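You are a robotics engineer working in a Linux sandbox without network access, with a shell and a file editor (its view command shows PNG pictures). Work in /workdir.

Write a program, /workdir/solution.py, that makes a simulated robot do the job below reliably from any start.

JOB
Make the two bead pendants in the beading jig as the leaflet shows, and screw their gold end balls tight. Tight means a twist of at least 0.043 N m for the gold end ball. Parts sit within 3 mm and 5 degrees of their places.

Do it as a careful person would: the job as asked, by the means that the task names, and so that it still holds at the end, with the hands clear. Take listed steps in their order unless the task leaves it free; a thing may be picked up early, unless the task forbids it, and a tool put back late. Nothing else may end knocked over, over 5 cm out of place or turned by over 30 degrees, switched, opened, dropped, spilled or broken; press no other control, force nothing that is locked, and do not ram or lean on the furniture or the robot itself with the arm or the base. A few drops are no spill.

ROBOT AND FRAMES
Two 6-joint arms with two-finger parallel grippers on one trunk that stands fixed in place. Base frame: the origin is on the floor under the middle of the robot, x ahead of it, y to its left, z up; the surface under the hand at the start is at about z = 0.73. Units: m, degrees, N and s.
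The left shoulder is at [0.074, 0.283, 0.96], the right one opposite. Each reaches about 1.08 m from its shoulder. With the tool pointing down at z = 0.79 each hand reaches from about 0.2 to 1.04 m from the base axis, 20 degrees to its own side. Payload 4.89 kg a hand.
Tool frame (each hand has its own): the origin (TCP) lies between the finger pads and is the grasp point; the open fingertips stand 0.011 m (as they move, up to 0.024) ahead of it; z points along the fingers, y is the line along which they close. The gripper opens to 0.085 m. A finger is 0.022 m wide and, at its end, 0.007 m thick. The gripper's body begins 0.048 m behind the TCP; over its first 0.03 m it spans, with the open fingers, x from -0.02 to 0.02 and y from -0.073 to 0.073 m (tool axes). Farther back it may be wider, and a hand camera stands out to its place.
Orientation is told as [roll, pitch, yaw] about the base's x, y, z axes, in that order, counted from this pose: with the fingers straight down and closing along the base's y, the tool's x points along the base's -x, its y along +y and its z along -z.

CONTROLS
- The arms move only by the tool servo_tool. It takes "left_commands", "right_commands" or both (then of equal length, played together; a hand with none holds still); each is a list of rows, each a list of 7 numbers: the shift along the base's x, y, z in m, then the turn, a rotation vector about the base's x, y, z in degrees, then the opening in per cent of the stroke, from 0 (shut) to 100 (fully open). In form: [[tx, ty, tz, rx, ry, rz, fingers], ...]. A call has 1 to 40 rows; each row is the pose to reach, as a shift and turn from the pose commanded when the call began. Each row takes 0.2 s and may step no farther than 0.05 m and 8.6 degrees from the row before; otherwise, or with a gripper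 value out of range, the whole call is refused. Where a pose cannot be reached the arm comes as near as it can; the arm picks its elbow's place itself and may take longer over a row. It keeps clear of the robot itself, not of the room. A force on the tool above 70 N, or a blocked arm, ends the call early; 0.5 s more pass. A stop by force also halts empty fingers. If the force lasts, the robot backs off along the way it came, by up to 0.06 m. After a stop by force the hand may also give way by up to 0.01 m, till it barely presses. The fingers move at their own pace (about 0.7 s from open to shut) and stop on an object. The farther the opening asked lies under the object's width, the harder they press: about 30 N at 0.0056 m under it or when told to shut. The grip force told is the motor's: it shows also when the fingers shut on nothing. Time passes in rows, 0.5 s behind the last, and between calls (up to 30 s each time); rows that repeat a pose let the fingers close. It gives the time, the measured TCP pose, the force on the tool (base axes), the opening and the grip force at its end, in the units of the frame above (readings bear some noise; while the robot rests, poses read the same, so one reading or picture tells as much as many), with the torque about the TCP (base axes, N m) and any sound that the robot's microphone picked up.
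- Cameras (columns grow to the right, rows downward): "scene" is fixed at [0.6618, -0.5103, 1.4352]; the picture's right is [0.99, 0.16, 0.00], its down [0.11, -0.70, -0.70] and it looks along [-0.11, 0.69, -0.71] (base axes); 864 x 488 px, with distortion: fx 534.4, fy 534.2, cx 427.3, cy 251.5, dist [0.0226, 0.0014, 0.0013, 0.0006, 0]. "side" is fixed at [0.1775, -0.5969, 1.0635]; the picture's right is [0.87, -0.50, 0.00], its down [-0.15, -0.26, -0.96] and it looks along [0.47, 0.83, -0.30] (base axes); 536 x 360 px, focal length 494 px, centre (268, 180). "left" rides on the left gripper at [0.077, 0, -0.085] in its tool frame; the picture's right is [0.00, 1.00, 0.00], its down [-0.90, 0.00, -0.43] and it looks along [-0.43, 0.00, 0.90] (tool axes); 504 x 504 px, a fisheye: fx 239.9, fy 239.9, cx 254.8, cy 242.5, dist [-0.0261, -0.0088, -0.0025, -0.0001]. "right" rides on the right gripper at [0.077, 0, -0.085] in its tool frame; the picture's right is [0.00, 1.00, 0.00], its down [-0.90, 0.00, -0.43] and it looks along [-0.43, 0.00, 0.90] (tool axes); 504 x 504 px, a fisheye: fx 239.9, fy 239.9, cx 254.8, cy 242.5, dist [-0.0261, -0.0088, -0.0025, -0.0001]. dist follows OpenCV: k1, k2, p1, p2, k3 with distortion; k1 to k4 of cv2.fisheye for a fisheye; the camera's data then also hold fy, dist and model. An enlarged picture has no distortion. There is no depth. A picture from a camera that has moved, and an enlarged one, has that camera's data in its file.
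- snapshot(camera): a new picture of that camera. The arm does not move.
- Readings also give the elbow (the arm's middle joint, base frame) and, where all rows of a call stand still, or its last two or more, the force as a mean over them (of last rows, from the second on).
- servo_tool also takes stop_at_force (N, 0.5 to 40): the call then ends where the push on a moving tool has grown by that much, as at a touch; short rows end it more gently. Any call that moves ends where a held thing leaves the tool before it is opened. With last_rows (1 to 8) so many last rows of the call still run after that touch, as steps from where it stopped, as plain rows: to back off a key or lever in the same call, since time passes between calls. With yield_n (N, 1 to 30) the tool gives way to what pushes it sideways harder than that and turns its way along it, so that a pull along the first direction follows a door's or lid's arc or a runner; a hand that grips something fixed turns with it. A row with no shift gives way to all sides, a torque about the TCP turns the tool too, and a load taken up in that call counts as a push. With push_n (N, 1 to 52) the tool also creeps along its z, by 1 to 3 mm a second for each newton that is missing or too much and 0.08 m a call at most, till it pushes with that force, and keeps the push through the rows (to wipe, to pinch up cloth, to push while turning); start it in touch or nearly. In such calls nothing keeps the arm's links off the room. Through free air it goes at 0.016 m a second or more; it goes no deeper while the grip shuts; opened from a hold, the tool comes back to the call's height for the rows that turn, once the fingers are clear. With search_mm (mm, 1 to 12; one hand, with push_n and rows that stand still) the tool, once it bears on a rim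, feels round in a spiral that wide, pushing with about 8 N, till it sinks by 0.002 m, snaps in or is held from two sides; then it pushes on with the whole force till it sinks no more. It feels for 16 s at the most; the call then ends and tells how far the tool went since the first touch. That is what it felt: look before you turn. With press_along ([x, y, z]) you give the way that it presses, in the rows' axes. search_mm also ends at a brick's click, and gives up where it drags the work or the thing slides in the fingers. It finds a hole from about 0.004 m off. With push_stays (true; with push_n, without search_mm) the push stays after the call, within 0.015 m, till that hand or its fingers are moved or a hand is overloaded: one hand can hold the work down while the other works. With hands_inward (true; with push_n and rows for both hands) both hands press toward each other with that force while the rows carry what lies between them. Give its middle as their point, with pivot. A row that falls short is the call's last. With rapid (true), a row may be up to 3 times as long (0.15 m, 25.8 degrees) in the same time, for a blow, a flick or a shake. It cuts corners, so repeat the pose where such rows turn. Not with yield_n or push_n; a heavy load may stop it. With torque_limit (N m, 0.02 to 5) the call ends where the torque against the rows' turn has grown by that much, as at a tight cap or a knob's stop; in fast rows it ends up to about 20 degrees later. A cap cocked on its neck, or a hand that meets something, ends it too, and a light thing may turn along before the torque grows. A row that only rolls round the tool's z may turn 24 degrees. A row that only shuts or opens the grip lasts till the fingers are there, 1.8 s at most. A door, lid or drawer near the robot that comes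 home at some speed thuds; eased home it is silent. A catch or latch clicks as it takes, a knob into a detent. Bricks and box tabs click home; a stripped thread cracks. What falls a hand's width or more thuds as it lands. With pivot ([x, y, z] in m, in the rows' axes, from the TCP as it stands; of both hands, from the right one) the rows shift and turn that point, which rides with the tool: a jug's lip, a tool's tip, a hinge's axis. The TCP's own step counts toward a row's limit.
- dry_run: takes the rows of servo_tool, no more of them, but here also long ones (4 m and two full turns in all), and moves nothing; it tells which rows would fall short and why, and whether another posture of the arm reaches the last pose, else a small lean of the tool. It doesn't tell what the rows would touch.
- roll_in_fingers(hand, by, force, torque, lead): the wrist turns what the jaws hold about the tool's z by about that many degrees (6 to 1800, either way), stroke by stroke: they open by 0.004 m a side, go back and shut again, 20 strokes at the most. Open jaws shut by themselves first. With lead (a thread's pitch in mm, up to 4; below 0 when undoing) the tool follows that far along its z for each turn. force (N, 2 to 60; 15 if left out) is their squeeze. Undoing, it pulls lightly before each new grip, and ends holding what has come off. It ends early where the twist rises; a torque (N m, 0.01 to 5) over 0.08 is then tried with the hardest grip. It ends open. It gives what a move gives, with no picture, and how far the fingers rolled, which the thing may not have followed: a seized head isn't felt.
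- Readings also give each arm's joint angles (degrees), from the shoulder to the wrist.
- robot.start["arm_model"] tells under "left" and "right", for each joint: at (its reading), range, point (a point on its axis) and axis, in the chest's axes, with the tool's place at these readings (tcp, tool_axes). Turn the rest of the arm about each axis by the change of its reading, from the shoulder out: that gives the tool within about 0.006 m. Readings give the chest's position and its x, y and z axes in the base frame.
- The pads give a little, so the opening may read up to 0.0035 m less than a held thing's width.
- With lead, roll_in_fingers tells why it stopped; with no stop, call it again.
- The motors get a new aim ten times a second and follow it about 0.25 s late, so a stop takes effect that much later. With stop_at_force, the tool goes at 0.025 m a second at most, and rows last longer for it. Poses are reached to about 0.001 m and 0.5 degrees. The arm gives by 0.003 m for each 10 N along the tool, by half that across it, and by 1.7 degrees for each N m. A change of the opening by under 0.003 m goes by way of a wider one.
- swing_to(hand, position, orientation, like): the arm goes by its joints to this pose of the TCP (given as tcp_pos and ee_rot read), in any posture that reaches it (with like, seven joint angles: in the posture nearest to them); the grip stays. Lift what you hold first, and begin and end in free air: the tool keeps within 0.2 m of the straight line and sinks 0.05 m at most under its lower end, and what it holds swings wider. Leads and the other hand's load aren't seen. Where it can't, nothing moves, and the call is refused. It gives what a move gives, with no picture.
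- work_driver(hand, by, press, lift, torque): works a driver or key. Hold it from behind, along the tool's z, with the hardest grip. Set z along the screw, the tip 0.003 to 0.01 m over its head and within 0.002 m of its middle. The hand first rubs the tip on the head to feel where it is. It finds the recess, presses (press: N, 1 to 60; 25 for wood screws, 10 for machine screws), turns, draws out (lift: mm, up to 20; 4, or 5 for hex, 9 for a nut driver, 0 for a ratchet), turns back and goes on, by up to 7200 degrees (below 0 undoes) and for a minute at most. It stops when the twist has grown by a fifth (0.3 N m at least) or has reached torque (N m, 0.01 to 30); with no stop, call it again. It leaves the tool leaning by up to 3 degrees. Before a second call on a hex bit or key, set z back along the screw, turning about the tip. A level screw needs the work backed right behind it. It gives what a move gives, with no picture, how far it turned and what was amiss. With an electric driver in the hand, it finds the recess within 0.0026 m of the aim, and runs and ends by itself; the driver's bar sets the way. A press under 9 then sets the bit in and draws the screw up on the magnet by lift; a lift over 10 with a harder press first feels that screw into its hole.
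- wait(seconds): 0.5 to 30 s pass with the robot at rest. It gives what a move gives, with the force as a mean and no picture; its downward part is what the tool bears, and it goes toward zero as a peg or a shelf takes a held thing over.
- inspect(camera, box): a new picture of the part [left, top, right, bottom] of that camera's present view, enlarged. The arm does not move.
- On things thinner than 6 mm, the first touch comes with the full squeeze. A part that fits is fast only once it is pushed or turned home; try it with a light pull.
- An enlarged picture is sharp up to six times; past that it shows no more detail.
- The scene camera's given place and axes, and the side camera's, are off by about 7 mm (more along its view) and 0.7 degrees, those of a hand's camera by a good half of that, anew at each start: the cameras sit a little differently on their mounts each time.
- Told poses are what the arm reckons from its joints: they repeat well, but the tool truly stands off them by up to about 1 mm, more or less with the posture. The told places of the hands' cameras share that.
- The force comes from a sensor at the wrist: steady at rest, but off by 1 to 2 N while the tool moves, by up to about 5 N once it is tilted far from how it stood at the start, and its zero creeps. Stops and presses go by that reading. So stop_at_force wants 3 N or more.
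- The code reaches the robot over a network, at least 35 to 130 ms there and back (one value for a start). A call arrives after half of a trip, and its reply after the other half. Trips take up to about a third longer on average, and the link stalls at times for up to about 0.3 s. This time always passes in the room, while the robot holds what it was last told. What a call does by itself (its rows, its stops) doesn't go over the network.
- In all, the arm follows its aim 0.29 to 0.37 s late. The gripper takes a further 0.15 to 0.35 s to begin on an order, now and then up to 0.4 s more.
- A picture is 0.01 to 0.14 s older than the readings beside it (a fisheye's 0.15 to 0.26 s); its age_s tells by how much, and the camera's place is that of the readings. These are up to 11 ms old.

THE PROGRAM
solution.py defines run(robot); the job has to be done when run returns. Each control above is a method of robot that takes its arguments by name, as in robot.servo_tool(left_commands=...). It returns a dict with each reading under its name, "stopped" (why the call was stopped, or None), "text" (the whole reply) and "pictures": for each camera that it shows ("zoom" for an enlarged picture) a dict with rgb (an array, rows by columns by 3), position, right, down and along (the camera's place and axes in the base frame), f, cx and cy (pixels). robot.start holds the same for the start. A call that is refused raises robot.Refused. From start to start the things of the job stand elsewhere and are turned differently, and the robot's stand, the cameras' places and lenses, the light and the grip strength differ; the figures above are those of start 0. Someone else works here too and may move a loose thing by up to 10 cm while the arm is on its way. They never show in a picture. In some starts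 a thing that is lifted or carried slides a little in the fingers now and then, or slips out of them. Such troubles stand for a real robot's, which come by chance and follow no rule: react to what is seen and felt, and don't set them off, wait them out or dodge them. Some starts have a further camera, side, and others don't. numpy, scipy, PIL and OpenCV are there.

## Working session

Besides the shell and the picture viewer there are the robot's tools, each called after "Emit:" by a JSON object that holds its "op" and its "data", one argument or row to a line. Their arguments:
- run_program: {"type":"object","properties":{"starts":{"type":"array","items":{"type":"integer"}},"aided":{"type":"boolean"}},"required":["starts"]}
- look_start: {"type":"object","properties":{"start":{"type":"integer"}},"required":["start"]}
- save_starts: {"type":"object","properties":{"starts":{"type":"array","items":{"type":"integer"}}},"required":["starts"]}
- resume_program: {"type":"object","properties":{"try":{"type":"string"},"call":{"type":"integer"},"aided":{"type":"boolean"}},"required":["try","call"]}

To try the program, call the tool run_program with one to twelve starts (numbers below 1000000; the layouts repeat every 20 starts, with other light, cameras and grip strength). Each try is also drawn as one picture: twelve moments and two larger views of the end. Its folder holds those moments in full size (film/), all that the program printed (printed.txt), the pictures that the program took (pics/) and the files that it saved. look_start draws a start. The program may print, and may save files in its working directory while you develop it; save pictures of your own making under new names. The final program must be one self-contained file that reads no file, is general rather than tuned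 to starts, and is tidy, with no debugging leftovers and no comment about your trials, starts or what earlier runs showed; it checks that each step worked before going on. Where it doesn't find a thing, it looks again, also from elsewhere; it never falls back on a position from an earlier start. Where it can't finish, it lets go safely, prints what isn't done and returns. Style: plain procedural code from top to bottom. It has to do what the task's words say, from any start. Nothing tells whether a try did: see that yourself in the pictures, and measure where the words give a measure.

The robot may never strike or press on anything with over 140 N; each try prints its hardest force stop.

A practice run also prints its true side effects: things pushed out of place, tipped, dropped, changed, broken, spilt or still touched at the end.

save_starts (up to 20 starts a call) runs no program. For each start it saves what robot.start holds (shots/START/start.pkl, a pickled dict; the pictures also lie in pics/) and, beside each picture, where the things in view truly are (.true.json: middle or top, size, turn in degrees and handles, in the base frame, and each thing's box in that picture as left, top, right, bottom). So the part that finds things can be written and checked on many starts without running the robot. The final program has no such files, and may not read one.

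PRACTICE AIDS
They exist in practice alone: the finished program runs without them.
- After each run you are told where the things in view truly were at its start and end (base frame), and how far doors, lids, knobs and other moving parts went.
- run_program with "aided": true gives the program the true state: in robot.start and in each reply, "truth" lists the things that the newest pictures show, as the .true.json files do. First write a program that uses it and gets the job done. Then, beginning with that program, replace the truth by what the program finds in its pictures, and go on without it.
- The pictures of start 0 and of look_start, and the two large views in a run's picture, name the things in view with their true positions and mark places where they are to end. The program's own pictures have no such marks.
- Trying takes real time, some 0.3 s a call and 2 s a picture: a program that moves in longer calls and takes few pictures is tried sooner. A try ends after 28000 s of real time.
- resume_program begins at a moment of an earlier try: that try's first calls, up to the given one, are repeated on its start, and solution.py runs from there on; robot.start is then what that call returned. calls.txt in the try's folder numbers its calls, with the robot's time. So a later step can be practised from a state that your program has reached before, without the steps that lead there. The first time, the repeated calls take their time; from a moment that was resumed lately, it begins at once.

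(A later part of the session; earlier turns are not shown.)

```bash
cd /workdir && ls && ls src tmp | head -80 && wc -l src/* && cat build.sh final.sh && cat tmp/z_drop.py
```

```text
__pycache__
build.sh
devlib.py
devrun.py
devwrap.py
ev1.py
ev2.py
ev3.py
ev4.py
ev5.py
ev6.py
ev7.py
exp.py
exp2.py
final.sh
fit1.py
fit2.py
fit3.py
lib.py
montage.py
pics
runs
shots
sl.py
solution.py
src
st.py
start0
sv.py
t.py
tmp
src:
a_head.py
b_arm.py
c_cam.py
d_jig.py
e_bead.py
f_bar.py
g_look.py
h_pick.py
i_place.py
z_run.py

tmp:
a.png
b.png
bl.py
blk.py
cal11.npy
card.py
cards.pkl
ev1.pkl
ev6.pkl
ev7.pkl
ext.png
final_v1.py
fv.py
m1.png
m2.png
or.py
sp1.py
sp2.py
sp3.py
sp4.py
sp5.py
src_v1
src_v2a
surveys.pkl
z_drop.py
z_gold.py
z_reach.py
   71 src/a_head.py
  108 src/b_arm.py
   87 src/c_cam.py
  105 src/d_jig.py
  191 src/e_bead.py
   57 src/f_bar.py
  143 src/g_look.py
  173 src/h_pick.py
  206 src/i_place.py
   30 src/z_run.py
 1171 total
#!/bin/bash
# dev build: library + given main + logging wrapper
cd /workdir; cat src/[a-y]_*.py ${1:-src/z_run.py} devwrap.py > solution.py; python3 -m py_compile solution.py; date
#!/bin/bash
# final build: no development lines
cd /workdir; cat src/[a-y]_*.py src/z_run.py | grep -v '# dev$' > solution.py; python3 -m py_compile solution.py && awk 'length>120{print FILENAME": "FNR": "length}' solution.py; python3 -m pyflakes solution.py 2>/dev/null; wc -l solution.py; date


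DROP = set(BEADS)
_carry, _plan = carry, {}
def carry(robot, hand, kind, seat, point, yaw, over=TRAVEL):
    key = _plan["step"]
    if kind in DROP and key not in _plan:
        _plan[key] = 1
        move(robot, hand, at_height(aim[hand][0], over))
        a, b = aim[hand][0], at_height(point - tool_axes((0, 0, yaw)) @ seat, over)
        n = max(4, int(np.ceil(apart(a, b) / 0.04)))
        k0 = int(_plan["rng"].integers(1, n))
        play(robot, hand, [(a + (b - a) * k / n, aim[hand][1], 0 if k < k0 else opening_for(kind)) for k in range(1, n + 1)])
        grip(robot, hand, 0)
        print("DROPPED", kind, k0, n, a, "truth", [(t["centre"], t["tilt"]) for t in robot.truth if kind in t["name"] and t["name"][-4:] != "card" and (kind == "bar") == (t["name"][-4:] == " bar")])
    return _carry(robot, hand, kind, seat, point, yaw, over)


def run(robot):
    note(robot.start)
    _plan["rng"] = np.random.default_rng(int(tcp("left")[0] * 1e4 + robot.start["pictures"]["left"]["rgb"].sum()))
    for hand in HANDS:
        aim[hand] = [tcp(hand), np.array(reading[hand + "_ee_rot"], float), gap(hand)]
        picture, axes = robot.start["pictures"][hand], tool_axes(reading[hand + "_ee_rot"])
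        lens[hand] = dict(picture, position=in_tool(hand, picture["position"]),
                          **{k: picture[k] @ axes for k in ("right", "down", "along")})
        mount[hand] = np.zeros(6)
    for hand in HANDS:
        calibrate(robot, take_turn(robot, hand))
    search(robot, [k for _, k in STEPS], least=4)
    for n, (side, kind) in enumerate(STEPS):
        _plan["step"] = n
        try:
            print("STEP", kind)
            add_part(robot, side, kind)
        except RuntimeError as e:
            print("Stopped", e)
    for hand in HANDS:
        park(robot, hand)
```

```bash
cd /workdir && cat src/a_head.py src/b_arm.py src/c_cam.py
```

```text
"""Make the two bead pendants in the beading jig and screw their gold end balls tight."""
import cv2
import numpy as np
from scipy.ndimage import gaussian_filter1d, map_coordinates, maximum_filter
from scipy.optimize import least_squares
from scipy.spatial.transform import Rotation

# ---------------------------------------------------------------- the parts (m)

TABLE = 0.73
JIG_TOP = TABLE + 0.030
JIG_SIZE = (0.032, 0.116)        # the white top: across, along
JIG_BASE = (0.062, 0.152)
SLOT = 0.036                     # from the jig's middle to each slot
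BLOCK_TOP = TABLE + 0.023
BLOCK_SIZE = (0.044, 0.096)
BLOCK_HOLE = 0.024               # from the findings block's middle to each hole
EYE = 0.015                      # a pendant bar from below: eye, flange, rod
FLANGE = 0.003
FLANGE_RADIUS = 0.008
ROD = 0.072
ROD_TOP = JIG_TOP + FLANGE + ROD
LEAD = 0.0007                    # the end ball's thread
TIGHT = 0.08                     # N m: the 0.043 asked for, and room for the wrist sensor's noise

# kind -> radius, height, rounding of the flank, radii of the circles on its ends (hole, rim), range of hue in degrees
BEADS = {"silver": (0.0068, 0.010, 0.30, (0.0025, 0.0060), None),
         "black": (0.0071, 0.013, 0.25, (0.00265, 0.00645), None),
         "cream": (0.0105, 0.018, 0.55, (0.00225,), None),
         "teal": (0.0076, 0.014, 0.35, (0.0024, 0.0060), (140, 205)),
         "blue": (0.0087, 0.018, 0.45, (0.00245,), (205, 250)),
         "orange": (0.0093, 0.016, 0.50, (0.0025,), (12, 50)),
         "red": (0.0111, 0.019, 0.48, (0.0025,), (-20, 14)),
         "gold": (0.0067, 0.014, 0.45, (0.0021,), (24, 58)),
         "green": (0.0091, 0.016, 0.80, (0.0026,), (75, 140)),
         "purple": (0.0076, 0.014, 0.27, (0.0024,), (250, 320))}

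# the leaflet's steps in order: (pendant as seen from the jig's red stripe, part)
STEPS = [("left", "bar"), ("right", "bar"),
         ("left", "silver"), ("right", "black"), ("left", "teal"), ("right", "orange"),
         ("left", "cream"), ("right", "red"), ("left", "teal"), ("right", "blue"), ("left", "silver"),
         ("left", "gold"), ("right", "gold")]

# ---------------------------------------------------------------- the robot

HANDS = ("left", "right")
SHOULDER = {"left": np.array([0.06, 0.42]), "right": np.array([0.06, -0.42])}
PARK = {"left": (0.42, 0.40), "right": (0.40, -0.45)}
REACH = 0.87
WALL = 0.325                     # a wrist this far left of the jig still keeps its forearm off the wall
WRIST = 0.24                     # from the TCP back to the wrist
FINGERS_DOWN = np.diag([-1.0, 1.0, -1.0])
UP = np.array([0.0, 0.0, 1.0])
STROKE = 0.0852
FINGER = 0.022                   # a finger's width
TIP = 0.024                      # the nearly shut fingertips stand this far ahead of the TCP
BEAD_GRIP = TABLE + TIP + 0.002  # heights of the TCP
BAR_GRIP = BLOCK_TOP + 0.060
TRAVEL = ROD_TOP + TIP + 0.022
BAR_TRAVEL = ROD_TOP + 0.125
SURVEY = TABLE + 0.23

reading = {}                     # the newest readings
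aim = {}                         # hand -> commanded [position, (roll, pitch, yaw), opening]
lens = {}                        # hand -> the hand camera's data in the tool frame
mount = {}                       # hand -> correction of the camera's told pose (turn, shift)
jig = {}                         # hand -> the jig's (x, y, yaw) as that hand sees it
block = []                       # the findings block's x, y, yaw
loose = []                       # what was found on the table and in the block
astray = set()                   # the kinds of which a bead may have fallen over
pendant = {}                     # side -> the parts in place


# ---------------------------------------------------------------- moving

def note(reply):
    reading.update({k: v for k, v in reply.items() if k.startswith(HANDS)})
    return reply


def tcp(hand):
    return np.array(reading[hand + "_tcp_pos"], float)


def gap(hand):
    return reading[hand + "_finger_gap"]


def turn_of(angles):
    return Rotation.from_euler("xyz", angles, degrees=True)


def tool_axes(angles):
    return turn_of(angles).as_matrix() @ FINGERS_DOWN


def play(robot, hand, poses, **options):
    """Run poses (position, angles, opening in m) as one call; tell why it stopped, if it did."""
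    place, angles, _ = aim[hand]
    back = turn_of(angles).inv()
    rows = [[*(p - place), *(turn_of(a) * back).as_rotvec(degrees=True), np.clip(100 * g / STROKE, 0, 100)]
            for p, a, g in poses]
    stopped = note(robot.servo_tool(**{hand + "_commands": np.array(rows).tolist()}, **options))["stopped"]
    path = np.array([np.r_[p, a] for p, a, _ in [aim[hand]] + poses])
    end = path[-1]
    short = not stopped and np.linalg.norm(tcp(hand) - end[:3]) > 0.006
    if stopped or short:         # the commanded pose stays on the path, as far along as the tool got
        path = np.concatenate([np.linspace(a, b, 100) for a, b in zip(path, path[1:])])
        turned = (turn_of(path[:, 3:]).inv() * turn_of(reading[hand + "_ee_rot"])).magnitude()
        end = path[np.hypot(np.linalg.norm(path[:, :3] - tcp(hand), axis=1), 0.05 * turned).argmin()]
    aim[hand] = [tcp(hand) if short else end[:3], end[3:], poses[-1][2]]
    return "out of reach" if short else stopped


def move(robot, hand, *places, angles=None, opening=None, step=0.04, turn_step=8.0, rest=0, **options):
    """Go through the places in straight lines; the tool turns on the longest of them."""
    place, was, width = aim[hand]
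    places = [np.asarray(p, float) for p in places] or [place]
    angles = was if angles is None else np.asarray(angles, float)
    width = width if opening is None else opening
    legs = list(zip([place] + places[:-1], places))
    turning = int(np.argmax([np.linalg.norm((b - a)[:2]) for a, b in legs]))
    poses = []
    for i, (a, b) in enumerate(legs):
        first, last = (was if i <= turning else angles), (was if i < turning else angles)
        n = int(max(1, np.ceil(np.linalg.norm(b - a) / step), np.ceil(np.linalg.norm(last - first) / turn_step)))
        poses += [(a + (b - a) * k / n, first + (last - first) * k / n, width) for k in range(1, n + 1)]
    poses += poses[-1:] * rest
    while poses:
        n = min(len(poses), 40)
        while np.abs(poses[n - 1][1] - aim[hand][1]).max() > 330:
            n -= 1
        stopped = play(robot, hand, poses[:n], **options)
        if stopped:
            return stopped
        poses = poses[n:]
    return None


def go(robot, hand, place, angles=(0, 0, 0), opening=None, over=TRAVEL):
    """Go to a place in free air, above the pendants, and come to rest there."""
    over = max(over, min(aim[hand][0][2], place[2]))
    way = [at_height(aim[hand][0], over)] * int(aim[hand][0][2] < over) + [at_height(place, max(over, place[2]))]
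    stopped = move(robot, hand, *way, *[place] * int(place[2] < over), angles=angles, opening=opening, rest=2)
    if not stopped:              # keep the reckoning of the commanded pose in step with the readings
        off = tcp(hand) - aim[hand][0]
        turned = (reading[hand + "_ee_rot"] - aim[hand][1] + 180) % 360 - 180
        share = 1.0 if np.linalg.norm(off) > 0.002 or np.abs(turned).max() > 1 else 0.25
        aim[hand][:2] = aim[hand][0] + share * off, aim[hand][1] + share * turned
    return stopped


def lower(robot, hand, place, step=0.005, force=5):
    """Go to the place gently; tell whether the tool met something on the way."""
    return bool(move(robot, hand, place, step=step, stop_at_force=force))


def grip(robot, hand, opening):
    move(robot, hand, opening=opening)


def in_tool(hand, point):
    return (point - tcp(hand)) @ tool_axes(reading[hand + "_ee_rot"])


def in_room(hand, point):
    return tcp(hand) + tool_axes(reading[hand + "_ee_rot"]) @ point


def within_reach(hand, xy, height):
    """The nearest place at that height that the hand can take with its fingers straight down."""
    reach = np.interp(height, (TRAVEL, 1.0), (REACH + 0.03, REACH))
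    out = np.asarray(xy[:2]) - SHOULDER[hand]
    x, y = xy[:2] - out * max(0.0, 1 - reach / np.linalg.norm(out))
    return np.array([x, min(y, jig["left"][1] + WALL) if jig else y, height])


def beyond_reach(hand, xy):
    return xy[:2] - within_reach(hand, xy, TRAVEL)[:2]


# ---------------------------------------------------------------- cameras

def axes_of(picture):
    return np.c_[picture["right"], picture["down"], picture["along"]]


def corrected(picture, correction):
    """The picture with its camera's pose put right by a turn and a shift in the camera's axes."""
    axes = axes_of(picture)
    right, down, along = (axes @ Rotation.from_rotvec(correction[:3]).as_matrix()).T
    return dict(picture, position=picture["position"] + axes @ correction[3:6], right=right, down=down, along=along)


def project(picture, points):
    points = np.asarray(points, float)
    x, y, z = np.moveaxis((points - picture["position"]) @ axes_of(picture), -1, 0)
    if picture.get("model") == "fisheye":
        off = np.hypot(x, y) + 1e-12
        t = np.arctan2(off, z)
        bent = t * np.polyval([*picture["dist"][::-1], 1.0], t * t) / off
        return np.stack([picture["cx"] - 0.5 + picture["f"] * bent * x,
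                         picture["cy"] - 0.5 + picture["fy"] * bent * y], -1)
    z = np.maximum(z, 1e-6)
    return np.stack([picture["cx"] + picture["f"] * x / z, picture["cy"] + picture["f"] * y / z], -1)


def on_plane(picture, pixel, height):
    """Where the ray through a pixel of an enlarged picture meets the level plane at that height."""
    ray = axes_of(picture) @ [(pixel[0] - picture["cx"]) / picture["f"], (pixel[1] - picture["cy"]) / picture["f"], 1]
    return picture["position"] + ray * (height - picture["position"][2]) / ray[2]


def from_hand(hand, picture):
    """A hand camera's picture, placed by the tool's pose and the camera's measured mount."""
    return corrected(dict(picture, position=in_room(hand, lens[hand]["position"])), mount[hand])


def snapshot(robot, hand):
    return from_hand(hand, robot.snapshot(camera=hand)["pictures"][hand])


def enlarge(robot, hand, point, radius):
    """An enlarged picture of what lies within the radius of the point."""
    axes = tool_axes(reading[hand + "_ee_rot"])
    camera = from_hand(hand, dict(lens[hand], **{k: axes @ lens[hand][k] for k in ("right", "down", "along")}))
    half = max(30, camera["f"] * np.arctan(radius / np.linalg.norm(point - camera["position"])))
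    u, v = np.clip(project(camera, point), half, np.array(camera["rgb"].shape[1::-1]) - half)
    box = [int(round(b)) for b in (u - half, v - half, u + half, v + half)]
    return from_hand(hand, robot.inspect(camera=hand, box=box)["pictures"]["zoom"])


def flat(yaw):
    c, s = np.cos(np.radians(yaw)), np.sin(np.radians(yaw))
    return np.array([[c, -s], [s, c]])


def at_height(xy, height):
    xy = np.asarray(xy, float)[..., :2]
    return np.concatenate([xy, np.full(xy.shape[:-1] + (1,), height)], -1)


def apart(a, b):
    return np.linalg.norm(np.subtract(a[:2], b[:2]))


def grid(corner, size, cell):
    """Level points: rows run along x, columns along y."""
    return np.stack(np.meshgrid(*[c + np.arange(0, s, cell) for c, s in zip(corner, size)], indexing="ij"), -1)


def sample(picture, points):
    """The colours at a grid of points, and which of them the picture shows."""
    uv = project(picture, points).astype(np.float32)
    rows, columns = picture["rgb"].shape[:2]
    seen = (uv[..., 0] > 0) & (uv[..., 0] < columns - 1) & (uv[..., 1] > 0) & (uv[..., 1] < rows - 1)
    if picture.get("model") == "fisheye":
        seen &= np.hypot(uv[..., 0] - picture["cx"], uv[..., 1] - picture["cy"]) < 0.47 * columns
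    colours = cv2.remap(picture["rgb"], uv[..., 0], uv[..., 1], cv2.INTER_LINEAR, borderMode=cv2.BORDER_REPLICATE)
    return colours.astype(np.float32), seen


def ways(n):
    """n directions, evenly spread round a circle."""
    t = np.arange(n) * 2 * np.pi / n
    return np.c_[np.cos(t), np.sin(t)]
```

```bash
cd /workdir && cat src/d_jig.py src/e_bead.py src/f_bar.py
```

```text
# ---------------------------------------------------------------- the jig

def spot_jig(picture):
    """The best match of the jig's white top with its two slots: (score, x, y, yaw)."""
    cell = 0.002
    points = grid((0.25, -0.45), (0.8, 1.1), cell)
    colours, seen = sample(picture, at_height(points, JIG_TOP))
    ahead = (at_height(points, JIG_TOP) - picture["position"]) @ axes_of(picture)
    seen &= ahead[..., 1] < 0.3 * ahead[..., 2]          # the gripper fills the picture below that
    seen = cv2.erode(seen.astype(np.uint8), np.ones((13, 51), np.uint8))
    blue = colours[..., 2]
    best = (0.0, 0.0, 0.0, 0.0)
    for yaw in range(-60, 61, 4):
        u, v = np.abs(np.moveaxis(grid((-0.07, -0.07), (0.141, 0.141), cell) @ flat(yaw), -1, 0))
        outside = np.maximum(u - JIG_SIZE[0] / 2, v - JIG_SIZE[1] / 2)
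        slots = (u < 0.0025) & (np.abs(v - SLOT) < 0.007)
        pattern = cv2.GaussianBlur(((outside < 0) & ~slots).astype(np.float32), (0, 0), 0.8)
        near = (outside < 0.009).astype(np.float32)
        pattern = (pattern - pattern[near > 0].mean()) * near
        mean = cv2.filter2D(blue, -1, near / near.sum())
        spread = np.sqrt(np.maximum(cv2.filter2D(blue * blue, -1, near) - near.sum() * mean ** 2, 100 * near.sum()))
        score = cv2.filter2D(blue, -1, pattern) / (spread * np.linalg.norm(pattern)) * seen
        i = np.unravel_index(score.argmax(), score.shape)
        best = max(best, (float(score[i]), *points[i], float(yaw)))
    return best


def jig_rim(pose):
    """Points on the rim of the jig's top and the outward direction at each."""
    t = np.linspace(-0.42, 0.42, 14)[:, None]
    points, outward = [], []
    for side in np.array([[1, 0], [-1, 0], [0, 1], [0, -1]]):
        points.append((side / 2 + t * side[::-1]) * JIG_SIZE)
        outward.append(side + 0 * t)
    axes = flat(pose[2]).T
    return at_height(np.vstack(points) @ axes + pose[:2], JIG_TOP), at_height(np.vstack(outward) @ axes, 0)


def rim_edges(picture, pose, reach):
    """The steps from white to darker within reach (m) of the jig's rim: pixels and their normals."""
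    points, outward = jig_rim(pose)
    uv = project(picture, points)
    along = project(picture, points + 1e-4 * np.cross(outward, UP)) - uv
    along /= np.linalg.norm(along, axis=1, keepdims=True)
    normal = along[:, ::-1] * [1, -1]
    normal *= np.sign(np.sum((project(picture, points + 1e-4 * outward) - uv) * normal, 1, keepdims=True))
    span = reach * picture["f"] / np.linalg.norm(points.mean(0) - picture["position"])
    s = np.arange(-span - 1, span + 1, 0.25)
    white = picture["rgb"][..., 1:].mean(2)
    line = uv[:, None] + normal[:, None] * s[:, None]
    profile = sum(map_coordinates(white, np.moveaxis(line + k * along[:, None], -1, 0)[::-1], order=1, mode="nearest")
                  for k in (-1, 0, 1))
    fall = -gaussian_filter1d(profile, 4, axis=1, order=1)
    return uv + normal * s[fall.argmax(1), None], normal


def fit_jig(pictures, pose):
    """Fit the jig's pose and the camera's mount to pictures with told camera poses.

    Gives both and the median misfit in pixels."""
    poses = [np.array(spot_jig(p)[1:]) for p in pictures]
    x = np.r_[np.zeros(6), pose]
    for reach in (0.005, 0.003, 0.0012, 0.0008):
        edges = [rim_edges(corrected(p, x[:6]), j, reach) for p, j in zip(pictures, poses)]

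        def misfit(x):
            rim = jig_rim(x[6:])[0]
            return np.concatenate([np.sum((project(corrected(p, x[:6]), rim) - uv) * normal, 1)
                                   for p, (uv, normal) in zip(pictures, edges)] + [x[:3] / 0.012, x[3:6] / 0.012])

        fit = least_squares(misfit, x, loss="soft_l1", f_scale=0.4, x_scale=[1e-3] * 8 + [0.1])
        x, poses = fit.x, [fit.x[6:]] * len(pictures)
    return x[6:], x[:6], float(np.median(np.abs(fit.fun)))


def calibrate(robot, hand):
    """Find the jig, then measure it and the mount of this hand's camera from several sides."""
    known = [pose[:2] for pose in jig.values()]
    for place in 2 * known or [(0.64, 0.12), (0.60, -0.02), (0.60, 0.26), (0.50, 0.10), (0.72, 0.05)]:
        go(robot, hand, within_reach(hand, place, SURVEY + 0.02), opening=STROKE)
        score, *pose = spot_jig(snapshot(robot, hand))
        if score < 0.7 or any(apart(pose, xy) > 0.02 for xy in known):
            print("NO JIG", hand, score, pose)  # dev
            continue
        pictures = []
        for dx, dy, rise, yaw in [(0.02, 0, 0.20, 0), (0, -0.02, 0.125, -70), (-0.01, -0.045, 0.125, 0),
                                  (-0.01, 0.045, 0.125, 0), (0, 0.02, 0.125, 70)]:
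            go(robot, hand, within_reach(hand, np.add(pose[:2], [dx, dy]), JIG_TOP + rise), (0, 0, yaw))
            pictures.append(enlarge(robot, hand, at_height(pose, JIG_TOP), 0.08))
        pose, correction, misfit = fit_jig(pictures, pose)
        print("calibrate", hand, score, pose, np.degrees(correction[:3]), correction[3:] * 1000, misfit)  # dev
        if misfit < 0.9:
            jig[hand], mount[hand] = pose, correction
            return


def slot_of(hand, side):
    return jig[hand][:2] + flat(jig[hand][2]) @ [0, SLOT if side == "left" else -SLOT]


def outside(pose, size, xy):
    """How far a place lies outside a rectangle."""
    return np.linalg.norm(np.maximum(np.abs((np.asarray(xy[:2]) - pose[:2]) @ flat(pose[2])) - np.divide(size, 2), 0))


# ---------------------------------------------------------------- finding beads

def patch(offset, radius):
    """A filter that takes the mean over a disc, set off from the middle (in cells)."""
    n = int(radius + np.abs(offset).max())
    rows, columns = np.mgrid[-n:n + 1, -n:n + 1]
    disc = (np.hypot(rows - offset[0], columns - offset[1]) <= radius).astype(np.float32)
    return disc / disc.sum()


def in_view(picture, points):
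    """Which points a wide hand picture shows clear of the gripper, and not too much from the side."""
    rays = points - picture["position"]
    rays /= np.linalg.norm(rays, axis=-1, keepdims=True)
    _, down, along = np.moveaxis(rays @ axes_of(picture), -1, 0)
    return (down < 0.13) & (along > 0.62) & (rays[..., 2] < -0.72)


def contrasts(colours, blur):
    """The slopes of a picture along its columns and its rows, with colour counting more than shade."""
    logs = cv2.GaussianBlur(np.log(colours + 15), (0, 0), blur)
    return np.gradient(2.5 * logs - 1.5 * logs.mean(2, keepdims=True), axis=(0, 1))


def spots(picture):
    """Small things with edges all round them in a wide picture: (strength, x, y), strongest first."""
    cell = 0.0015
    points = at_height(grid(picture["position"][:2] - 0.39, (0.78, 0.78), cell), TABLE + 0.008)
    along_x, along_y = contrasts(sample(picture, points)[0], 0.7)
    rim, around = [], []
    for way in ways(16).astype(np.float32):
        edges = np.tanh(np.linalg.norm(way[0] * along_x + way[1] * along_y, axis=2) / 0.17)
        rim.append(cv2.filter2D(edges, -1, patch(0.007 / cell * way, 0.004 / cell)))
        around.append(cv2.filter2D(edges, -1, patch(0.020 / cell * way, 0.004 / cell)))
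    score = np.sort(rim, axis=0)[:6].mean(0) - 0.8 * np.sort(around, axis=0)[4:9].mean(0)
    score = cv2.GaussianBlur(score, (0, 0), 1.5)
    peaks = (score == maximum_filter(score, 13)) & (score > 0.06) & in_view(picture, points)
    return sorted(((float(s), *p[:2]) for s, p in zip(score[peaks], points[peaks])), reverse=True)


def edge_view(picture, point, radius):
    """The enlarged picture redrawn as if aimed at the point, with its edges in sixteen directions."""
    along = point - picture["position"]
    distance = np.linalg.norm(along)
    down = np.cross(along, picture["right"]) / np.linalg.norm(np.cross(along, picture["right"]))
    pixel = max(0.0002, distance / 1100, radius / 240)
    half = int(radius / pixel)
    view = dict(position=picture["position"], right=np.cross(down, along / distance), down=down, along=along / distance,
                f=distance / pixel, cx=half, cy=half, pixel=pixel)
    rows, columns = np.mgrid[-half:half + 1, -half:half + 1] * pixel
    points = point + rows[..., None] * view["down"] + columns[..., None] * view["right"]
    smooth = cv2.GaussianBlur(picture["rgb"].astype(np.float32), (0, 0), 0.35 * picture["f"] / view["f"] + 0.2)
    view["rgb"] = sample(dict(picture, rgb=smooth), points)[0]
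    down, right = contrasts(view["rgb"], 1.1)
    view["edges"] = []
    for c, s in ways(32)[:16].astype(np.float32):
        across = np.linalg.norm(c * right + s * down, axis=2)
        sides = [cv2.warpAffine(across, np.float32([[1, 0, k * c], [0, 1, k * s]]), across.shape) for k in (-3.5, 3.5)]
        ridge = across - 0.5 * (sides[0] + sides[1] + np.linalg.norm(c * down - s * right, axis=2))
        view["edges"].append(np.tanh(np.maximum(cv2.GaussianBlur(ridge, (0, 0), 0.8), 0) / 0.03))
    return view


def look_at(robot, hand, point, radius):
    return edge_view(enlarge(robot, hand, point, radius), point, radius)


def turned_shape(radii, heights, centre, axis):
    """Points on a turned body with these radii at these heights along its axis."""
    side = np.cross(axis, [1.0, 0.0, 0.0] if abs(axis[0]) < 0.9 else [0.0, 1.0, 0.0])
    side /= np.linalg.norm(side)
    round_ = ways(96) @ [side, np.cross(axis, side)]
    return np.concatenate([centre + r * round_ + h * axis for r, h in zip(radii, heights)])


def outline(view, points):
    """32 pixels spread evenly along the outline of a convex body."""
    hull = cv2.convexHull(np.float32(project(view, points)))[:, 0]
    hull = np.vstack([hull, hull[:1]])
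    run = np.r_[0, np.cumsum(np.linalg.norm(np.diff(hull, axis=0), axis=1))]
    return np.stack([np.interp(np.arange(32) / 32 * run[-1], run, part) for part in hull.T], -1)


def edges_between(view, a, b):
    """The picture's edges that run like the line from one pixel to another."""
    return view["edges"][int(round(np.arctan2(b[0] - a[0], a[1] - b[1]) / np.pi * 16)) % 16]


def profile(kind):
    """A bead's radii, and their heights along its axis. An end ball has a dome above and a bevel below."""
    radius, height, rounding, _, _ = BEADS[kind]
    s = np.sin(np.linspace(-np.pi / 2, np.pi / 2, 13))
    taper = np.where(s > 0, np.abs(s) ** 2.5, rounding * s ** 8) if kind == "gold" else rounding * s * s
    return radius * np.sqrt(1 - taper), s * height / 2


def resting(kind, xy, axis):
    """The middle of a bead that rests on the table with its axis that way."""
    radii, heights = profile(kind)
    return at_height(xy, TABLE + np.max(radii * np.hypot(*axis[:2]) - heights * axis[2]))


def bead_outlines(view, kind, centre, axis):
    """The outline of a bead, then the circles on the end that the camera sees."""
    _, height, _, circles, _ = BEADS[kind]
    lines = [outline(view, turned_shape(*profile(kind), centre, axis))]
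    facing = np.dot(view["position"] - centre, axis) / np.linalg.norm(view["position"] - centre)
    if facing < -0.25 or facing > 0.25 and kind != "gold":
        end = [np.sign(facing) * (height / 2 - 0.0003)]
        lines += [outline(view, turned_shape([r], end, centre, axis)) for r in circles]
    return lines


def best_shift(view, lines, reach):
    """Slide outlines over the edges by up to reach (m): the best score and its shift in pixels."""
    n = int(reach / view["pixel"])
    weights = [1.0, 0.8, 0.6][:len(lines)]
    total = sum(weight * cv2.getRectSubPix(edges_between(view, line[i - 2], line[i]), (2 * n + 1,) * 2, line[i - 1])
                for line, weight in zip(lines, weights) for i in range(32))
    total = cv2.GaussianBlur(total / (32 * sum(weights)), (0, 0), 0.6)
    row, column = np.unravel_index(total.argmax(), total.shape)
    return float(total[row, column]), np.array([column - n, row - n], float)


def match_bead(view, kind, centre, reach, axis=UP):
    """Fit a bead of that kind near the centre, at the centre's height: (score, centre)."""
    for reach in (reach, 0.0016):
        score, shift = best_shift(view, bead_outlines(view, kind, centre, axis), reach)
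        centre = on_plane(view, project(view, centre) + shift, centre[2])
    return score, centre


def fit_bead(views, kind, xy, reach):
    """The bead of that kind that best explains the pictures: upright, or tipped if such a bead may have fallen."""
    lies = [(0, 0)]
    if kind in astray:
        lies += [(90, yaw) for yaw in range(-90, 270 if kind == "gold" else 90, 10)]
        lies += [(180, 0)] if kind == "gold" else [(48, yaw) for yaw in range(-180, 180, 15)]
    fits = []
    for tilt, yaw in lies:
        axis = turn_of((0, -tilt, yaw)).apply(UP)
        scores, centres = zip(*[match_bead(view, kind, resting(kind, xy, axis), reach, axis) for view in views])
        fits.append(dict(kind=kind, centre=np.median(centres, axis=0), axis=axis, tilt=tilt, yaw=yaw,
                         score=np.mean(scores)))
    return max(fits, key=lambda part: part["score"] - 0.05 * bool(part["tilt"]))


def bead_colour(view, part):
    """Hue and saturation of the fitted bead, its brightness against the ground and that of its top against it."""
    kind, centre, axis = part["kind"], part["centre"], part["axis"]
    lines = bead_outlines(view, kind, centre, axis)
    middle = lines[0].mean(0)

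    def median_in(line, hole=None):
        mask = cv2.fillPoly(np.zeros(view["rgb"].shape[:2], np.uint8), [np.int32(line)], 1)
        if hole is not None:
            cv2.fillPoly(mask, [np.int32(hole)], 0)
        return np.median(view["rgb"][mask > 0], axis=0) + 1 if mask.any() else np.ones(3)

    body = median_in(middle + 0.85 * (lines[0] - middle), lines[1] if len(lines) > 1 else None)
    ground = median_in(middle + 1.8 * (lines[0] - middle), middle + 1.2 * (lines[0] - middle))
    top = outline(view, turned_shape([0.0018], [BEADS[kind][1] / 2], centre, axis))
    hue, saturation, _ = cv2.cvtColor(np.float32([[body]]), cv2.COLOR_RGB2HSV)[0, 0]
    return hue, saturation, body.max() / ground.max(), median_in(top).max() / body.max()


def looks_right(view, part):
    """Whether a fitted bead is clear enough and has its kind's colour and, if it stands, its hole."""
    kind = part["kind"]
    glossy = kind in ("black", "teal") or kind == "silver" and part["tilt"]      # their flanks mirror the table
    if part["score"] < (0.44 if glossy else 0.62 if kind == "gold" else 0.55):
        return False
    hue, saturation, brightness, top = bead_colour(view, part)
    if BEADS[kind][4]:
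        low, high = BEADS[kind][4]
        colour = (hue - low) % 360 < high - low and saturation > 0.3
    else:                                        # warm light tints what has no colour
        colour = saturation < (0.5 if 15 < hue < 75 else 0.28) and (brightness < 0.65) == (kind == "black")
    if kind == "gold":
        return colour and brightness > 0.6 and (top > 0.7 or part["tilt"] > 0)
    hole = bead_outlines(view, kind, part["centre"], UP)[1:2]
    return colour and (part["tilt"] > 0 or (top < 0.8 or kind == "black") and best_shift(view, hole, 0.0004)[0] > 0.33)


def name_beads(view, xy, reach):
    """The beads near that place in an enlarged picture."""
    found = [part for part in (fit_bead([view], kind, xy, reach) for kind in BEADS) if looks_right(view, part)]
    return [part for part in found if all(
        other["score"] <= part["score"] or apart(other["centre"], part["centre"]) > 0.012 for other in found)]


# ---------------------------------------------------------------- finding pendant bars

def flange_spots(picture):
    """Colourless discs on wood in a wide picture: (strength, x, y), strongest first."""
    cell = 0.0015
    points = at_height(grid(picture["position"][:2] - 0.39, (0.78, 0.78), cell), BLOCK_TOP + FLANGE)
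    colours = sample(picture, points)[0] + 10
    warmth = np.log(colours[..., 0] / colours[..., 2])
    tint = np.log(colours.max(2) / colours.min(2))
    around = np.sort([cv2.filter2D(warmth, -1, patch(0.014 / cell * way, 0.003 / cell)) for way in ways(12)], axis=0)
    score = around[2] - cv2.filter2D(tint, -1, patch((0, 0), 0.0065 / cell))
    peaks = (score == maximum_filter(score, 15)) & (score > 0.15) & in_view(picture, points)
    return sorted(((float(s), *p[:2]) for s, p in zip(score[peaks], points[peaks])), reverse=True)


def match_flange(view, centre, reach):
    """Fit the upper face of a bar's flange near the centre, at the centre's height: (score, centre)."""
    for reach in (reach, 0.0016):
        lines = [outline(view, turned_shape([FLANGE_RADIUS - 0.0002], [0], centre, UP))]
        score, shift = best_shift(view, lines, reach)
        centre = on_plane(view, project(view, centre) + shift, centre[2])
    return score, centre


def edge_along(view, start, end):
    """How clearly the picture shows an edge from one point to another."""
    a, b = project(view, [start, end])
    return map_coordinates(edges_between(view, a, b), np.linspace(a, b, 30).T[::-1], order=1).mean()


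def match_block(view, flange):
    """Fit the findings block's top, given a flange over one of its holes: (score, (x, y, yaw))."""
    corners = np.array([[1, 1], [1, -1], [-1, -1], [-1, 1], [1, 1]]) * BLOCK_SIZE / 2
    view = dict(view, edges=[cv2.GaussianBlur(maximum_filter(e, 5), (0, 0), 1.5) for e in view["edges"]])
    best = (0.0, None)
    for yaw in np.arange(-180, 180, 0.5):
        middle = flange[:2] + flat(yaw) @ [0, BLOCK_HOLE]
        rim = at_height(middle + corners @ flat(yaw).T, BLOCK_TOP)
        score = np.mean([edge_along(view, a, b) for a, b in zip(rim, rim[1:])])
        if score > best[0]:
            best = (score, np.r_[middle, (yaw + 90) % 180 - 90])
    return best


def name_bar(robot, hand, xy):
    """The bar that stands in the findings block near that place, or None. Its eye lies along the block."""
    point = at_height(xy, BLOCK_TOP + FLANGE)
    view = look_at(robot, hand, point, 0.085)
    score, centre = match_flange(view, point, 0.012)
    wood, pose = match_block(view, centre)
    dbg("bar", xy=xy); print("name_bar", xy, score, centre, wood, pose)  # dev
    if score < 0.6 or wood < 0.5:
        return None
    block[:] = pose
    return dict(kind="bar", centre=centre, tilt=0, yaw=pose[2], score=score)
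```

```bash
cd /workdir && cat src/g_look.py src/h_pick.py
```

```text
# ---------------------------------------------------------------- looking for parts

def remember(part):
    if part:
        loose[:] = [other for other in loose if apart(other["centre"], part["centre"]) > 0.01] + [part]
    return part


def forget(part):
    loose[:] = [other for other in loose if other is not part]


def on_station(xy):
    """Whether a place belongs to the jig's part of the bench: the leaflet stands behind, other work on the right."""
    ahead, left = xy[:2] - jig["left"][:2]
    return ahead < (0.16 if left < 0.25 else 0.08) and left > -0.33


def examine(robot, hand, xy):
    """Note the beads near that place, and give them by their kinds."""
    view = look_at(robot, hand, at_height(xy, TABLE + 0.008), 0.036)
    parts = {part["kind"]: remember(part) for part in name_beads(view, xy, 0.016)
             if outside(jig[hand], JIG_BASE, part["centre"]) > 0.002}
    dbg("bead", xy=xy, parts=parts); [print("  seen", part["kind"], part["centre"], round(part["score"], 2), part["tilt"], part["yaw"]) for part in parts.values()]  # dev
    return parts


def look_near(robot, hand, place, radius, bars=0, thorough=False):
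    """From where the hand is, examine the likeliest spots near the place; if thorough, also faint and known ones."""
    picture = snapshot(robot, hand)
    dbg("survey")  # dev
    eye, depth, found = picture["position"], 24 if thorough else 10, []
    hidden = [eye[:2] + (slot_of(hand, side) - eye[:2]) * (eye[2] - TABLE - 0.008) / (eye[2] - z)
              for side in pendant for z in np.arange(JIG_TOP, ROD_TOP + 0.01, 0.005)]    # behind the pendants

    def unknown(xy):
        return (outside(jig[hand], JIG_BASE, xy) > 0.002 and apart(xy, place) < radius
                and (on_station(xy) or apart(xy, place) < 0.13)
                and all(apart(xy, other) > 0.016 for other in hidden + [p["centre"] for p in loose if not thorough]))

    if bars:
        for _, *xy in [s for s in flange_spots(picture) if unknown(s[1:])][:depth // 2]:
            if sum(part["kind"] == "bar" for part in loose) < bars:
                remember(name_bar(robot, hand, xy))
    for strength, *xy in [s for s in spots(picture) if unknown(s[1:])
                          and not (block and outside(block, BLOCK_SIZE, s[1:]) < 0.002)][:depth]:
        if strength > 1.5 / depth and unknown(xy):
            found += examine(robot, hand, xy).values()
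    return found


def look_around(robot, place, bars=0, thorough=False):
    """Look over the table from high above that place."""
    hand = take_turn(robot, "right" if place[1] < jig["left"][1] - 0.25 and "right" in jig else "left")
    above = within_reach(hand, (min(place[0], jig[hand][0] + 0.06), place[1]), SURVEY)
    go(robot, hand, above, opening=STROKE)
    for part in look_near(robot, hand, place, 0.5, bars, thorough):
        if part["tilt"]:         # a print on the leaflet can pass for a fallen bead, but not from two places
            centre = part["centre"]
            go(robot, hand, within_reach(hand, above + [0, np.copysign(0.09, centre[1] - above[1]), 0], SURVEY))
            _, again = match_bead(look_at(robot, hand, centre, 0.036), part["kind"], centre, 0.016, part["axis"])
            print("  second view", part["kind"], centre, round(_, 2), round(apart(again, centre) * 1000, 1), true_in_hand(robot, hand, centre))  # dev
            if apart(again, centre) > 0.003:
                forget(part)


def park(robot, hand):
    """Take the hand out of the way; tell whether it got there."""
    for _ in range(2):
        if apart(tcp(hand), PARK[hand]) > 0.01:
            go(robot, hand, at_height(PARK[hand], SURVEY + 0.04), opening=STROKE)
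    return apart(tcp(hand), PARK[hand]) <= 0.01


def take_turn(robot, hand):
    """Make room for this hand."""
    if not park(robot, HANDS[hand == "left"]):
        raise RuntimeError("there was no room for the %s hand" % hand)
    return hand


def hand_for(xy):
    left, right = (apart(xy, SHOULDER[hand]) for hand in HANDS)
    return "right" if left > max(REACH, right) and "right" in jig else "left"


def search(robot, kinds, least=0):
    """Look over the table, ever more closely and from at least so many places, till all these parts are known."""
    def missing():
        return [k for k in kinds if sum(part["kind"] == k for part in loose) < kinds.count(k)]

    views = [(0.03, 0.16), (0.03, -0.14), (-0.11, -0.14), (-0.11, 0.16), (0.06, 0.0), (-0.26, 0.0),
             (0.03, 0.28), (0.05, -0.22), (-0.24, 0.24), (-0.24, -0.22)]
    for n, view in enumerate(2 * views):
        if n >= least and not missing():
            return
        if n >= 8:
            astray.update(missing())
        look_around(robot, jig["left"][:2] + view, kinds.count("bar") * ("bar" in missing()), thorough=n >= 4)


def stand_over(robot, kind):
    """Bring a hand above a loose part of that kind and make sure that it stands there, free to grasp: (hand, part)."""
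    for attempt in range(10):
        search(robot, [kind])
        part = max((p for p in loose if p["kind"] == kind), default=None,
                   key=lambda p: (on_station(p["centre"]), not p["tilt"], p["score"]))
        if part is None:
            break
        if part["tilt"] or attempt > 1:
            astray.add(kind)
        xy = part["centre"][:2]
        hand = take_turn(robot, hand_for(xy))
        yaw = part["yaw"] if kind == "bar" else free_yaw(hand, part)
        go(robot, hand, within_reach(hand, xy, TRAVEL), (0, 0, yaw), opening_for(kind))
        forget(part)
        if kind == "bar":
            part = remember(name_bar(robot, hand, xy))
        else:
            part = study(robot, hand, kind, xy) if kind in astray else examine(robot, hand, xy).get(kind)
        if part is None:
            print("NOT THERE", kind, xy, part)  # dev
            look_again(robot, kind, xy)
        elif kind != "bar" and awkward(hand, part):
            reset_bead(robot, hand, part)
        else:
            astray.clear()
            return hand, part
    raise RuntimeError("no %s was found that could be picked up" % called(kind))


def look_again(robot, kind, xy):
    """A part was not where it had been: find out what now stands around that place."""
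    if kind == "bar":
        block.clear()
        loose[:] = [part for part in loose if part["kind"] != "bar"]
    look_around(robot, xy, 2 * (kind == "bar"))


def called(kind):
    return {"bar": "pendant bar", "gold": "gold end ball"}.get(kind, kind + " bead")


# ---------------------------------------------------------------- picking up

def opening_for(kind):
    return 0.016 if kind == "bar" else 2 * BEADS[kind][0] + 0.012


def holds(hand, kind):
    width = 0.004 if kind == "bar" else 2 * BEADS[kind][0]
    return max(width - 0.0035, 0.0015) < gap(hand) < width + 0.002


def obstacles(hand, part):
    """What stands around the part, as rows of x, y, radius and top."""
    rows = [(*p["centre"][:2], 0.002, BLOCK_TOP + FLANGE + ROD) if p["kind"] == "bar" else
            (*p["centre"][:2], BEADS.get(p["kind"], [0.01])[0], TABLE + 0.02) for p in loose if p is not part]
    for side, parts in pendant.items():
        rows += [(*slot_of(hand, side), 0.012, ROD_TOP - 0.01)]
        rows += [(*slot_of(hand, side), 0.007, ROD_TOP + 0.009 * ("gold" in parts))]
    for pose, size, top in [(jig[hand], JIG_BASE, TABLE + 0.012), (jig[hand], JIG_SIZE, JIG_TOP),
                            (block, BLOCK_SIZE, BLOCK_TOP)]:
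        if len(pose):
            rim = ways(120) / np.abs(ways(120)).max(1, keepdims=True) * size / 2
            rows += [(*xy, 0.0, top) for xy in rim @ flat(pose[2]).T + pose[:2]]
    return np.array(rows)


def clearance(things, place, angles, opening):
    """How far the gripper, with its TCP at the place, stays from the things."""
    boxes = [(0.0, 0.012, opening / 2 + 0.014, -TIP),        # middle x, half x, half y, begins so far behind the TCP
             (0.0, 0.020, opening / 2 + 0.034, 0.014), (0.0, 0.020, 0.070, 0.040),
             (0.070, 0.031, 0.016, 0.084), (-0.044, 0.014, 0.018, 0.080), (0.0, 0.039, 0.039, 0.096),
             (0.0, 0.065, 0.065, 0.170)]
    least = 1.0
    for share in np.linspace(0, 1, 8):
        points = np.c_[things[:, :2], TABLE + share * (things[:, 3] - TABLE)]
        x, y, z = ((points - place) @ tool_axes(angles)).T
        for middle, half_x, half_y, behind in boxes:
            beside = np.hypot(np.maximum(np.abs(x - middle) - half_x, 0), np.maximum(np.abs(y) - half_y, 0))
            least = min(least, np.maximum(beside - things[:, 2], 2 * (z + behind)).min())
    return least


def room_at(hand, part, yaw):
    return clearance(obstacles(hand, part), at_height(part["centre"], BEAD_GRIP), (0, 0, yaw), opening_for(part["kind"]))


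def free_yaw(hand, part):
    """The least turn of the gripper that leaves it room to grasp the bead."""
    return max(range(-100, 101, 10), key=lambda yaw: min(room_at(hand, part, yaw), 0.012) - abs(yaw) * 2e-5)


def note_bump(hand):
    """A finger has come down on something: keep clear of both their places from now on."""
    for way in (-1, 1):
        remember(dict(kind="other", centre=in_room(hand, [0, way * (gap(hand) / 2 + 0.01), TIP])))


def pick_up(robot, hand, part):
    """Grasp the part under the hand and lift it: (where it sits in the tool, the part as last seen), or None."""
    kind = part["kind"]
    if kind == "bar":
        place = at_height(part["centre"], BAR_GRIP)
        go(robot, hand, at_height(place, BAR_GRIP + 0.045), (0, 0, part["yaw"]), over=BAR_GRIP + 0.045)
    else:
        look_near(robot, hand, part["centre"], 0.07)
        place = at_height(part["centre"], BEAD_GRIP)
        move(robot, hand, at_height(place, TRAVEL), angles=(0, 0, free_yaw(hand, part)), opening=opening_for(kind))
        print("  yaw", aim[hand][1][2], "room", clearance(obstacles(hand, part), place, aim[hand][1], aim[hand][2]))  # dev
        blocked = lower(robot, hand, at_height(place, BEAD_GRIP + 0.04))
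        forget(part)
        seen = examine(robot, hand, place).get(kind)
        if blocked or not seen or apart(seen["centre"], place) > 0.004:
            print("LOW LOOK FAILED", blocked, seen)  # dev
            return None
        print("  low look", (seen["centre"] - part["centre"]) * 1000, seen["score"])  # dev
        part, place = seen, at_height(seen["centre"], BEAD_GRIP)
        move(robot, hand, at_height(place, BEAD_GRIP + 0.025))
    forget(part)
    if lower(robot, hand, place) and tcp(hand)[2] > place[2] + 0.002:
        print("BLOCKED", tcp(hand))  # dev
        note_bump(hand)
        return None
    grip(robot, hand, 0)
    if not holds(hand, kind):
        print("EMPTY", gap(hand))  # dev
        grip(robot, hand, opening_for(kind))
        return None
    seat = in_tool(hand, part["centre"]) * [1, 0, 1]
    look_in_hand(robot, hand, kind, seat)  # dev
    move(robot, hand, aim[hand][0] + 0.02 * UP, step=0.008)
    return seat, part


def look_in_hand(robot, hand, kind, seat):
    """Where the held part is now, in the tool frame; None if it isn't seen."""
    point = in_room(hand, seat)
    view = look_at(robot, hand, point, 0.022)
    score, centre = match_flange(view, point, 0.008) if kind == "bar" else match_bead(view, kind, point, 0.006)
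    dbg("held", kind=kind, seat=seat); print("  in hand", kind, round(score, 2), (in_tool(hand, centre) - seat) * 1000, "seat", seat * 1000, "gap", gap(hand), true_in_hand(robot, hand))  # dev
    return in_tool(hand, centre) if score > 0.3 else None


# ---------------------------------------------------------------- beads that lie awkwardly

def study(robot, hand, kind, xy):
    """Look from three sides for a bead that may have fallen over, to tell how it lies; None if it isn't there."""
    views = []
    for yaw in (-60, 0, 60):
        go(robot, hand, within_reach(hand, xy - flat(yaw) @ [0.04, 0], TRAVEL), (0, 0, yaw), STROKE)
        views.append(look_at(robot, hand, at_height(xy, TABLE + 0.008), 0.036))
        dbg("study", kind=kind, xy=xy)  # dev
    part = fit_bead(views, kind, xy, 0.012)
    print("  study", part["kind"], part["centre"], part["tilt"], part["yaw"], round(part["score"], 2), [bool(looks_right(view, part)) for view in views], true_in_hand(robot, hand, part["centre"]))  # dev
    return remember(part) if any(looks_right(view, part) for view in views) else None


def awkward(hand, part):
    """Whether a bead has fallen over, lies too far out or too close to something for the usual grasp."""
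    least = 0.010 if part["kind"] in astray else 0.002
    return part["tilt"] or beyond_reach(hand, part["centre"]).any() or room_at(hand, part, free_yaw(hand, part)) < least


def resetting_angles(hand, part):
    """Pairs of tool angles to grasp the bead with and to set it down with, the best first."""
    out, heading = beyond_reach(hand, part["centre"]), (part["yaw"] + 180) % 360 - 180
    if out.any():                # lean out toward it, so that the wrist stays behind
        lean = np.degrees(np.arcsin(min(np.linalg.norm(out) / WRIST, 0.6)))
        return [[(0, -lean, np.degrees(np.arctan2(out[1], out[0])))] * 2]
    tip_up = [(0, -15, heading), (0, min(part["tilt"] - 15, 55), 0)]
    turn_round = [[(0, 0, yaw), (0, 0, np.clip((yaw - heading + 180) % 360 - 180, -120, 120))]
                  for yaw in sorted(range(-100, 101, 10), key=abs)]
    return [tip_up] * bool(part["tilt"] and abs(heading) <= 100) + turn_round


def under_seat(angles, seat):
    """How far the fingertips' lowest corner lies under that point of the tool."""
    return max((tool_axes(angles) @ np.subtract(seat, [x, 0, TIP]))[2] for x in (-FINGER / 2, FINGER / 2))


def reset_bead(robot, hand, part):
    """Move a bead to a free place in front of the jig, and stand it up there if it can be grasped across its axis."""
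    kind, centre = part["kind"], part["centre"]
    things, opening = obstacles(hand, part), opening_for(kind)

    def room(point, angles, seat):
        return clearance(things, point - tool_axes(angles) @ seat, angles, opening)

    def lowest(angles, aside):   # the seat at which the fingertips just clear the table
        return np.array([aside, 0, TIP - (centre[2] - TABLE - 0.001 - under_seat(angles, [aside, 0, TIP]))])

    plans = [(grasp, release, lowest(grasp, aside)) for grasp, release in resetting_angles(hand, part)
             for aside in (0, -0.003, 0.003, -0.006, 0.006)]
    grasp, release, seat = max(plans, key=lambda plan: min(room(centre, plan[0], plan[2]), 0.002))
    height = max(TABLE + under_seat(release, seat), resting(kind, centre, UP)[2]) + 0.0015
    free = max(at_height(grid(jig[hand][:2] - [0.24, 0.2], (0.07, 0.41), 0.02), height).reshape(-1, 3),
               key=lambda point: min(room(point, release, seat), 0.04) - 0.01 * apart(point, centre))
    print("RESET", kind, centre, part["tilt"], part["yaw"], round(part["score"], 2), np.array(grasp[1:]), np.array(release[1:]), seat, free, "room %.3f %.3f" % (room(centre, grasp, seat), room(free, release, seat)), true_in_hand(robot, hand, centre))  # dev
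    for point, angles in [(centre, grasp), (free, release)]:
        place = point - tool_axes(angles) @ seat
        go(robot, hand, at_height(place, TRAVEL), angles, opening if point is centre else None)
        if not lower(robot, hand, place + 0.01 * UP):
            lower(robot, hand, place, 0.002, 4)
        print("  tip", (tcp(hand) - place) * 1000, reading[hand + "_ee_rot"], gap(hand))  # dev
        if point is centre and tcp(hand)[2] > place[2] + 0.003:
            note_bump(hand)
            break
        grip(robot, hand, 0)
        if gap(hand) < 0.006:
            break
    let_go(robot, hand, kind)
    part["centre"] = point
```

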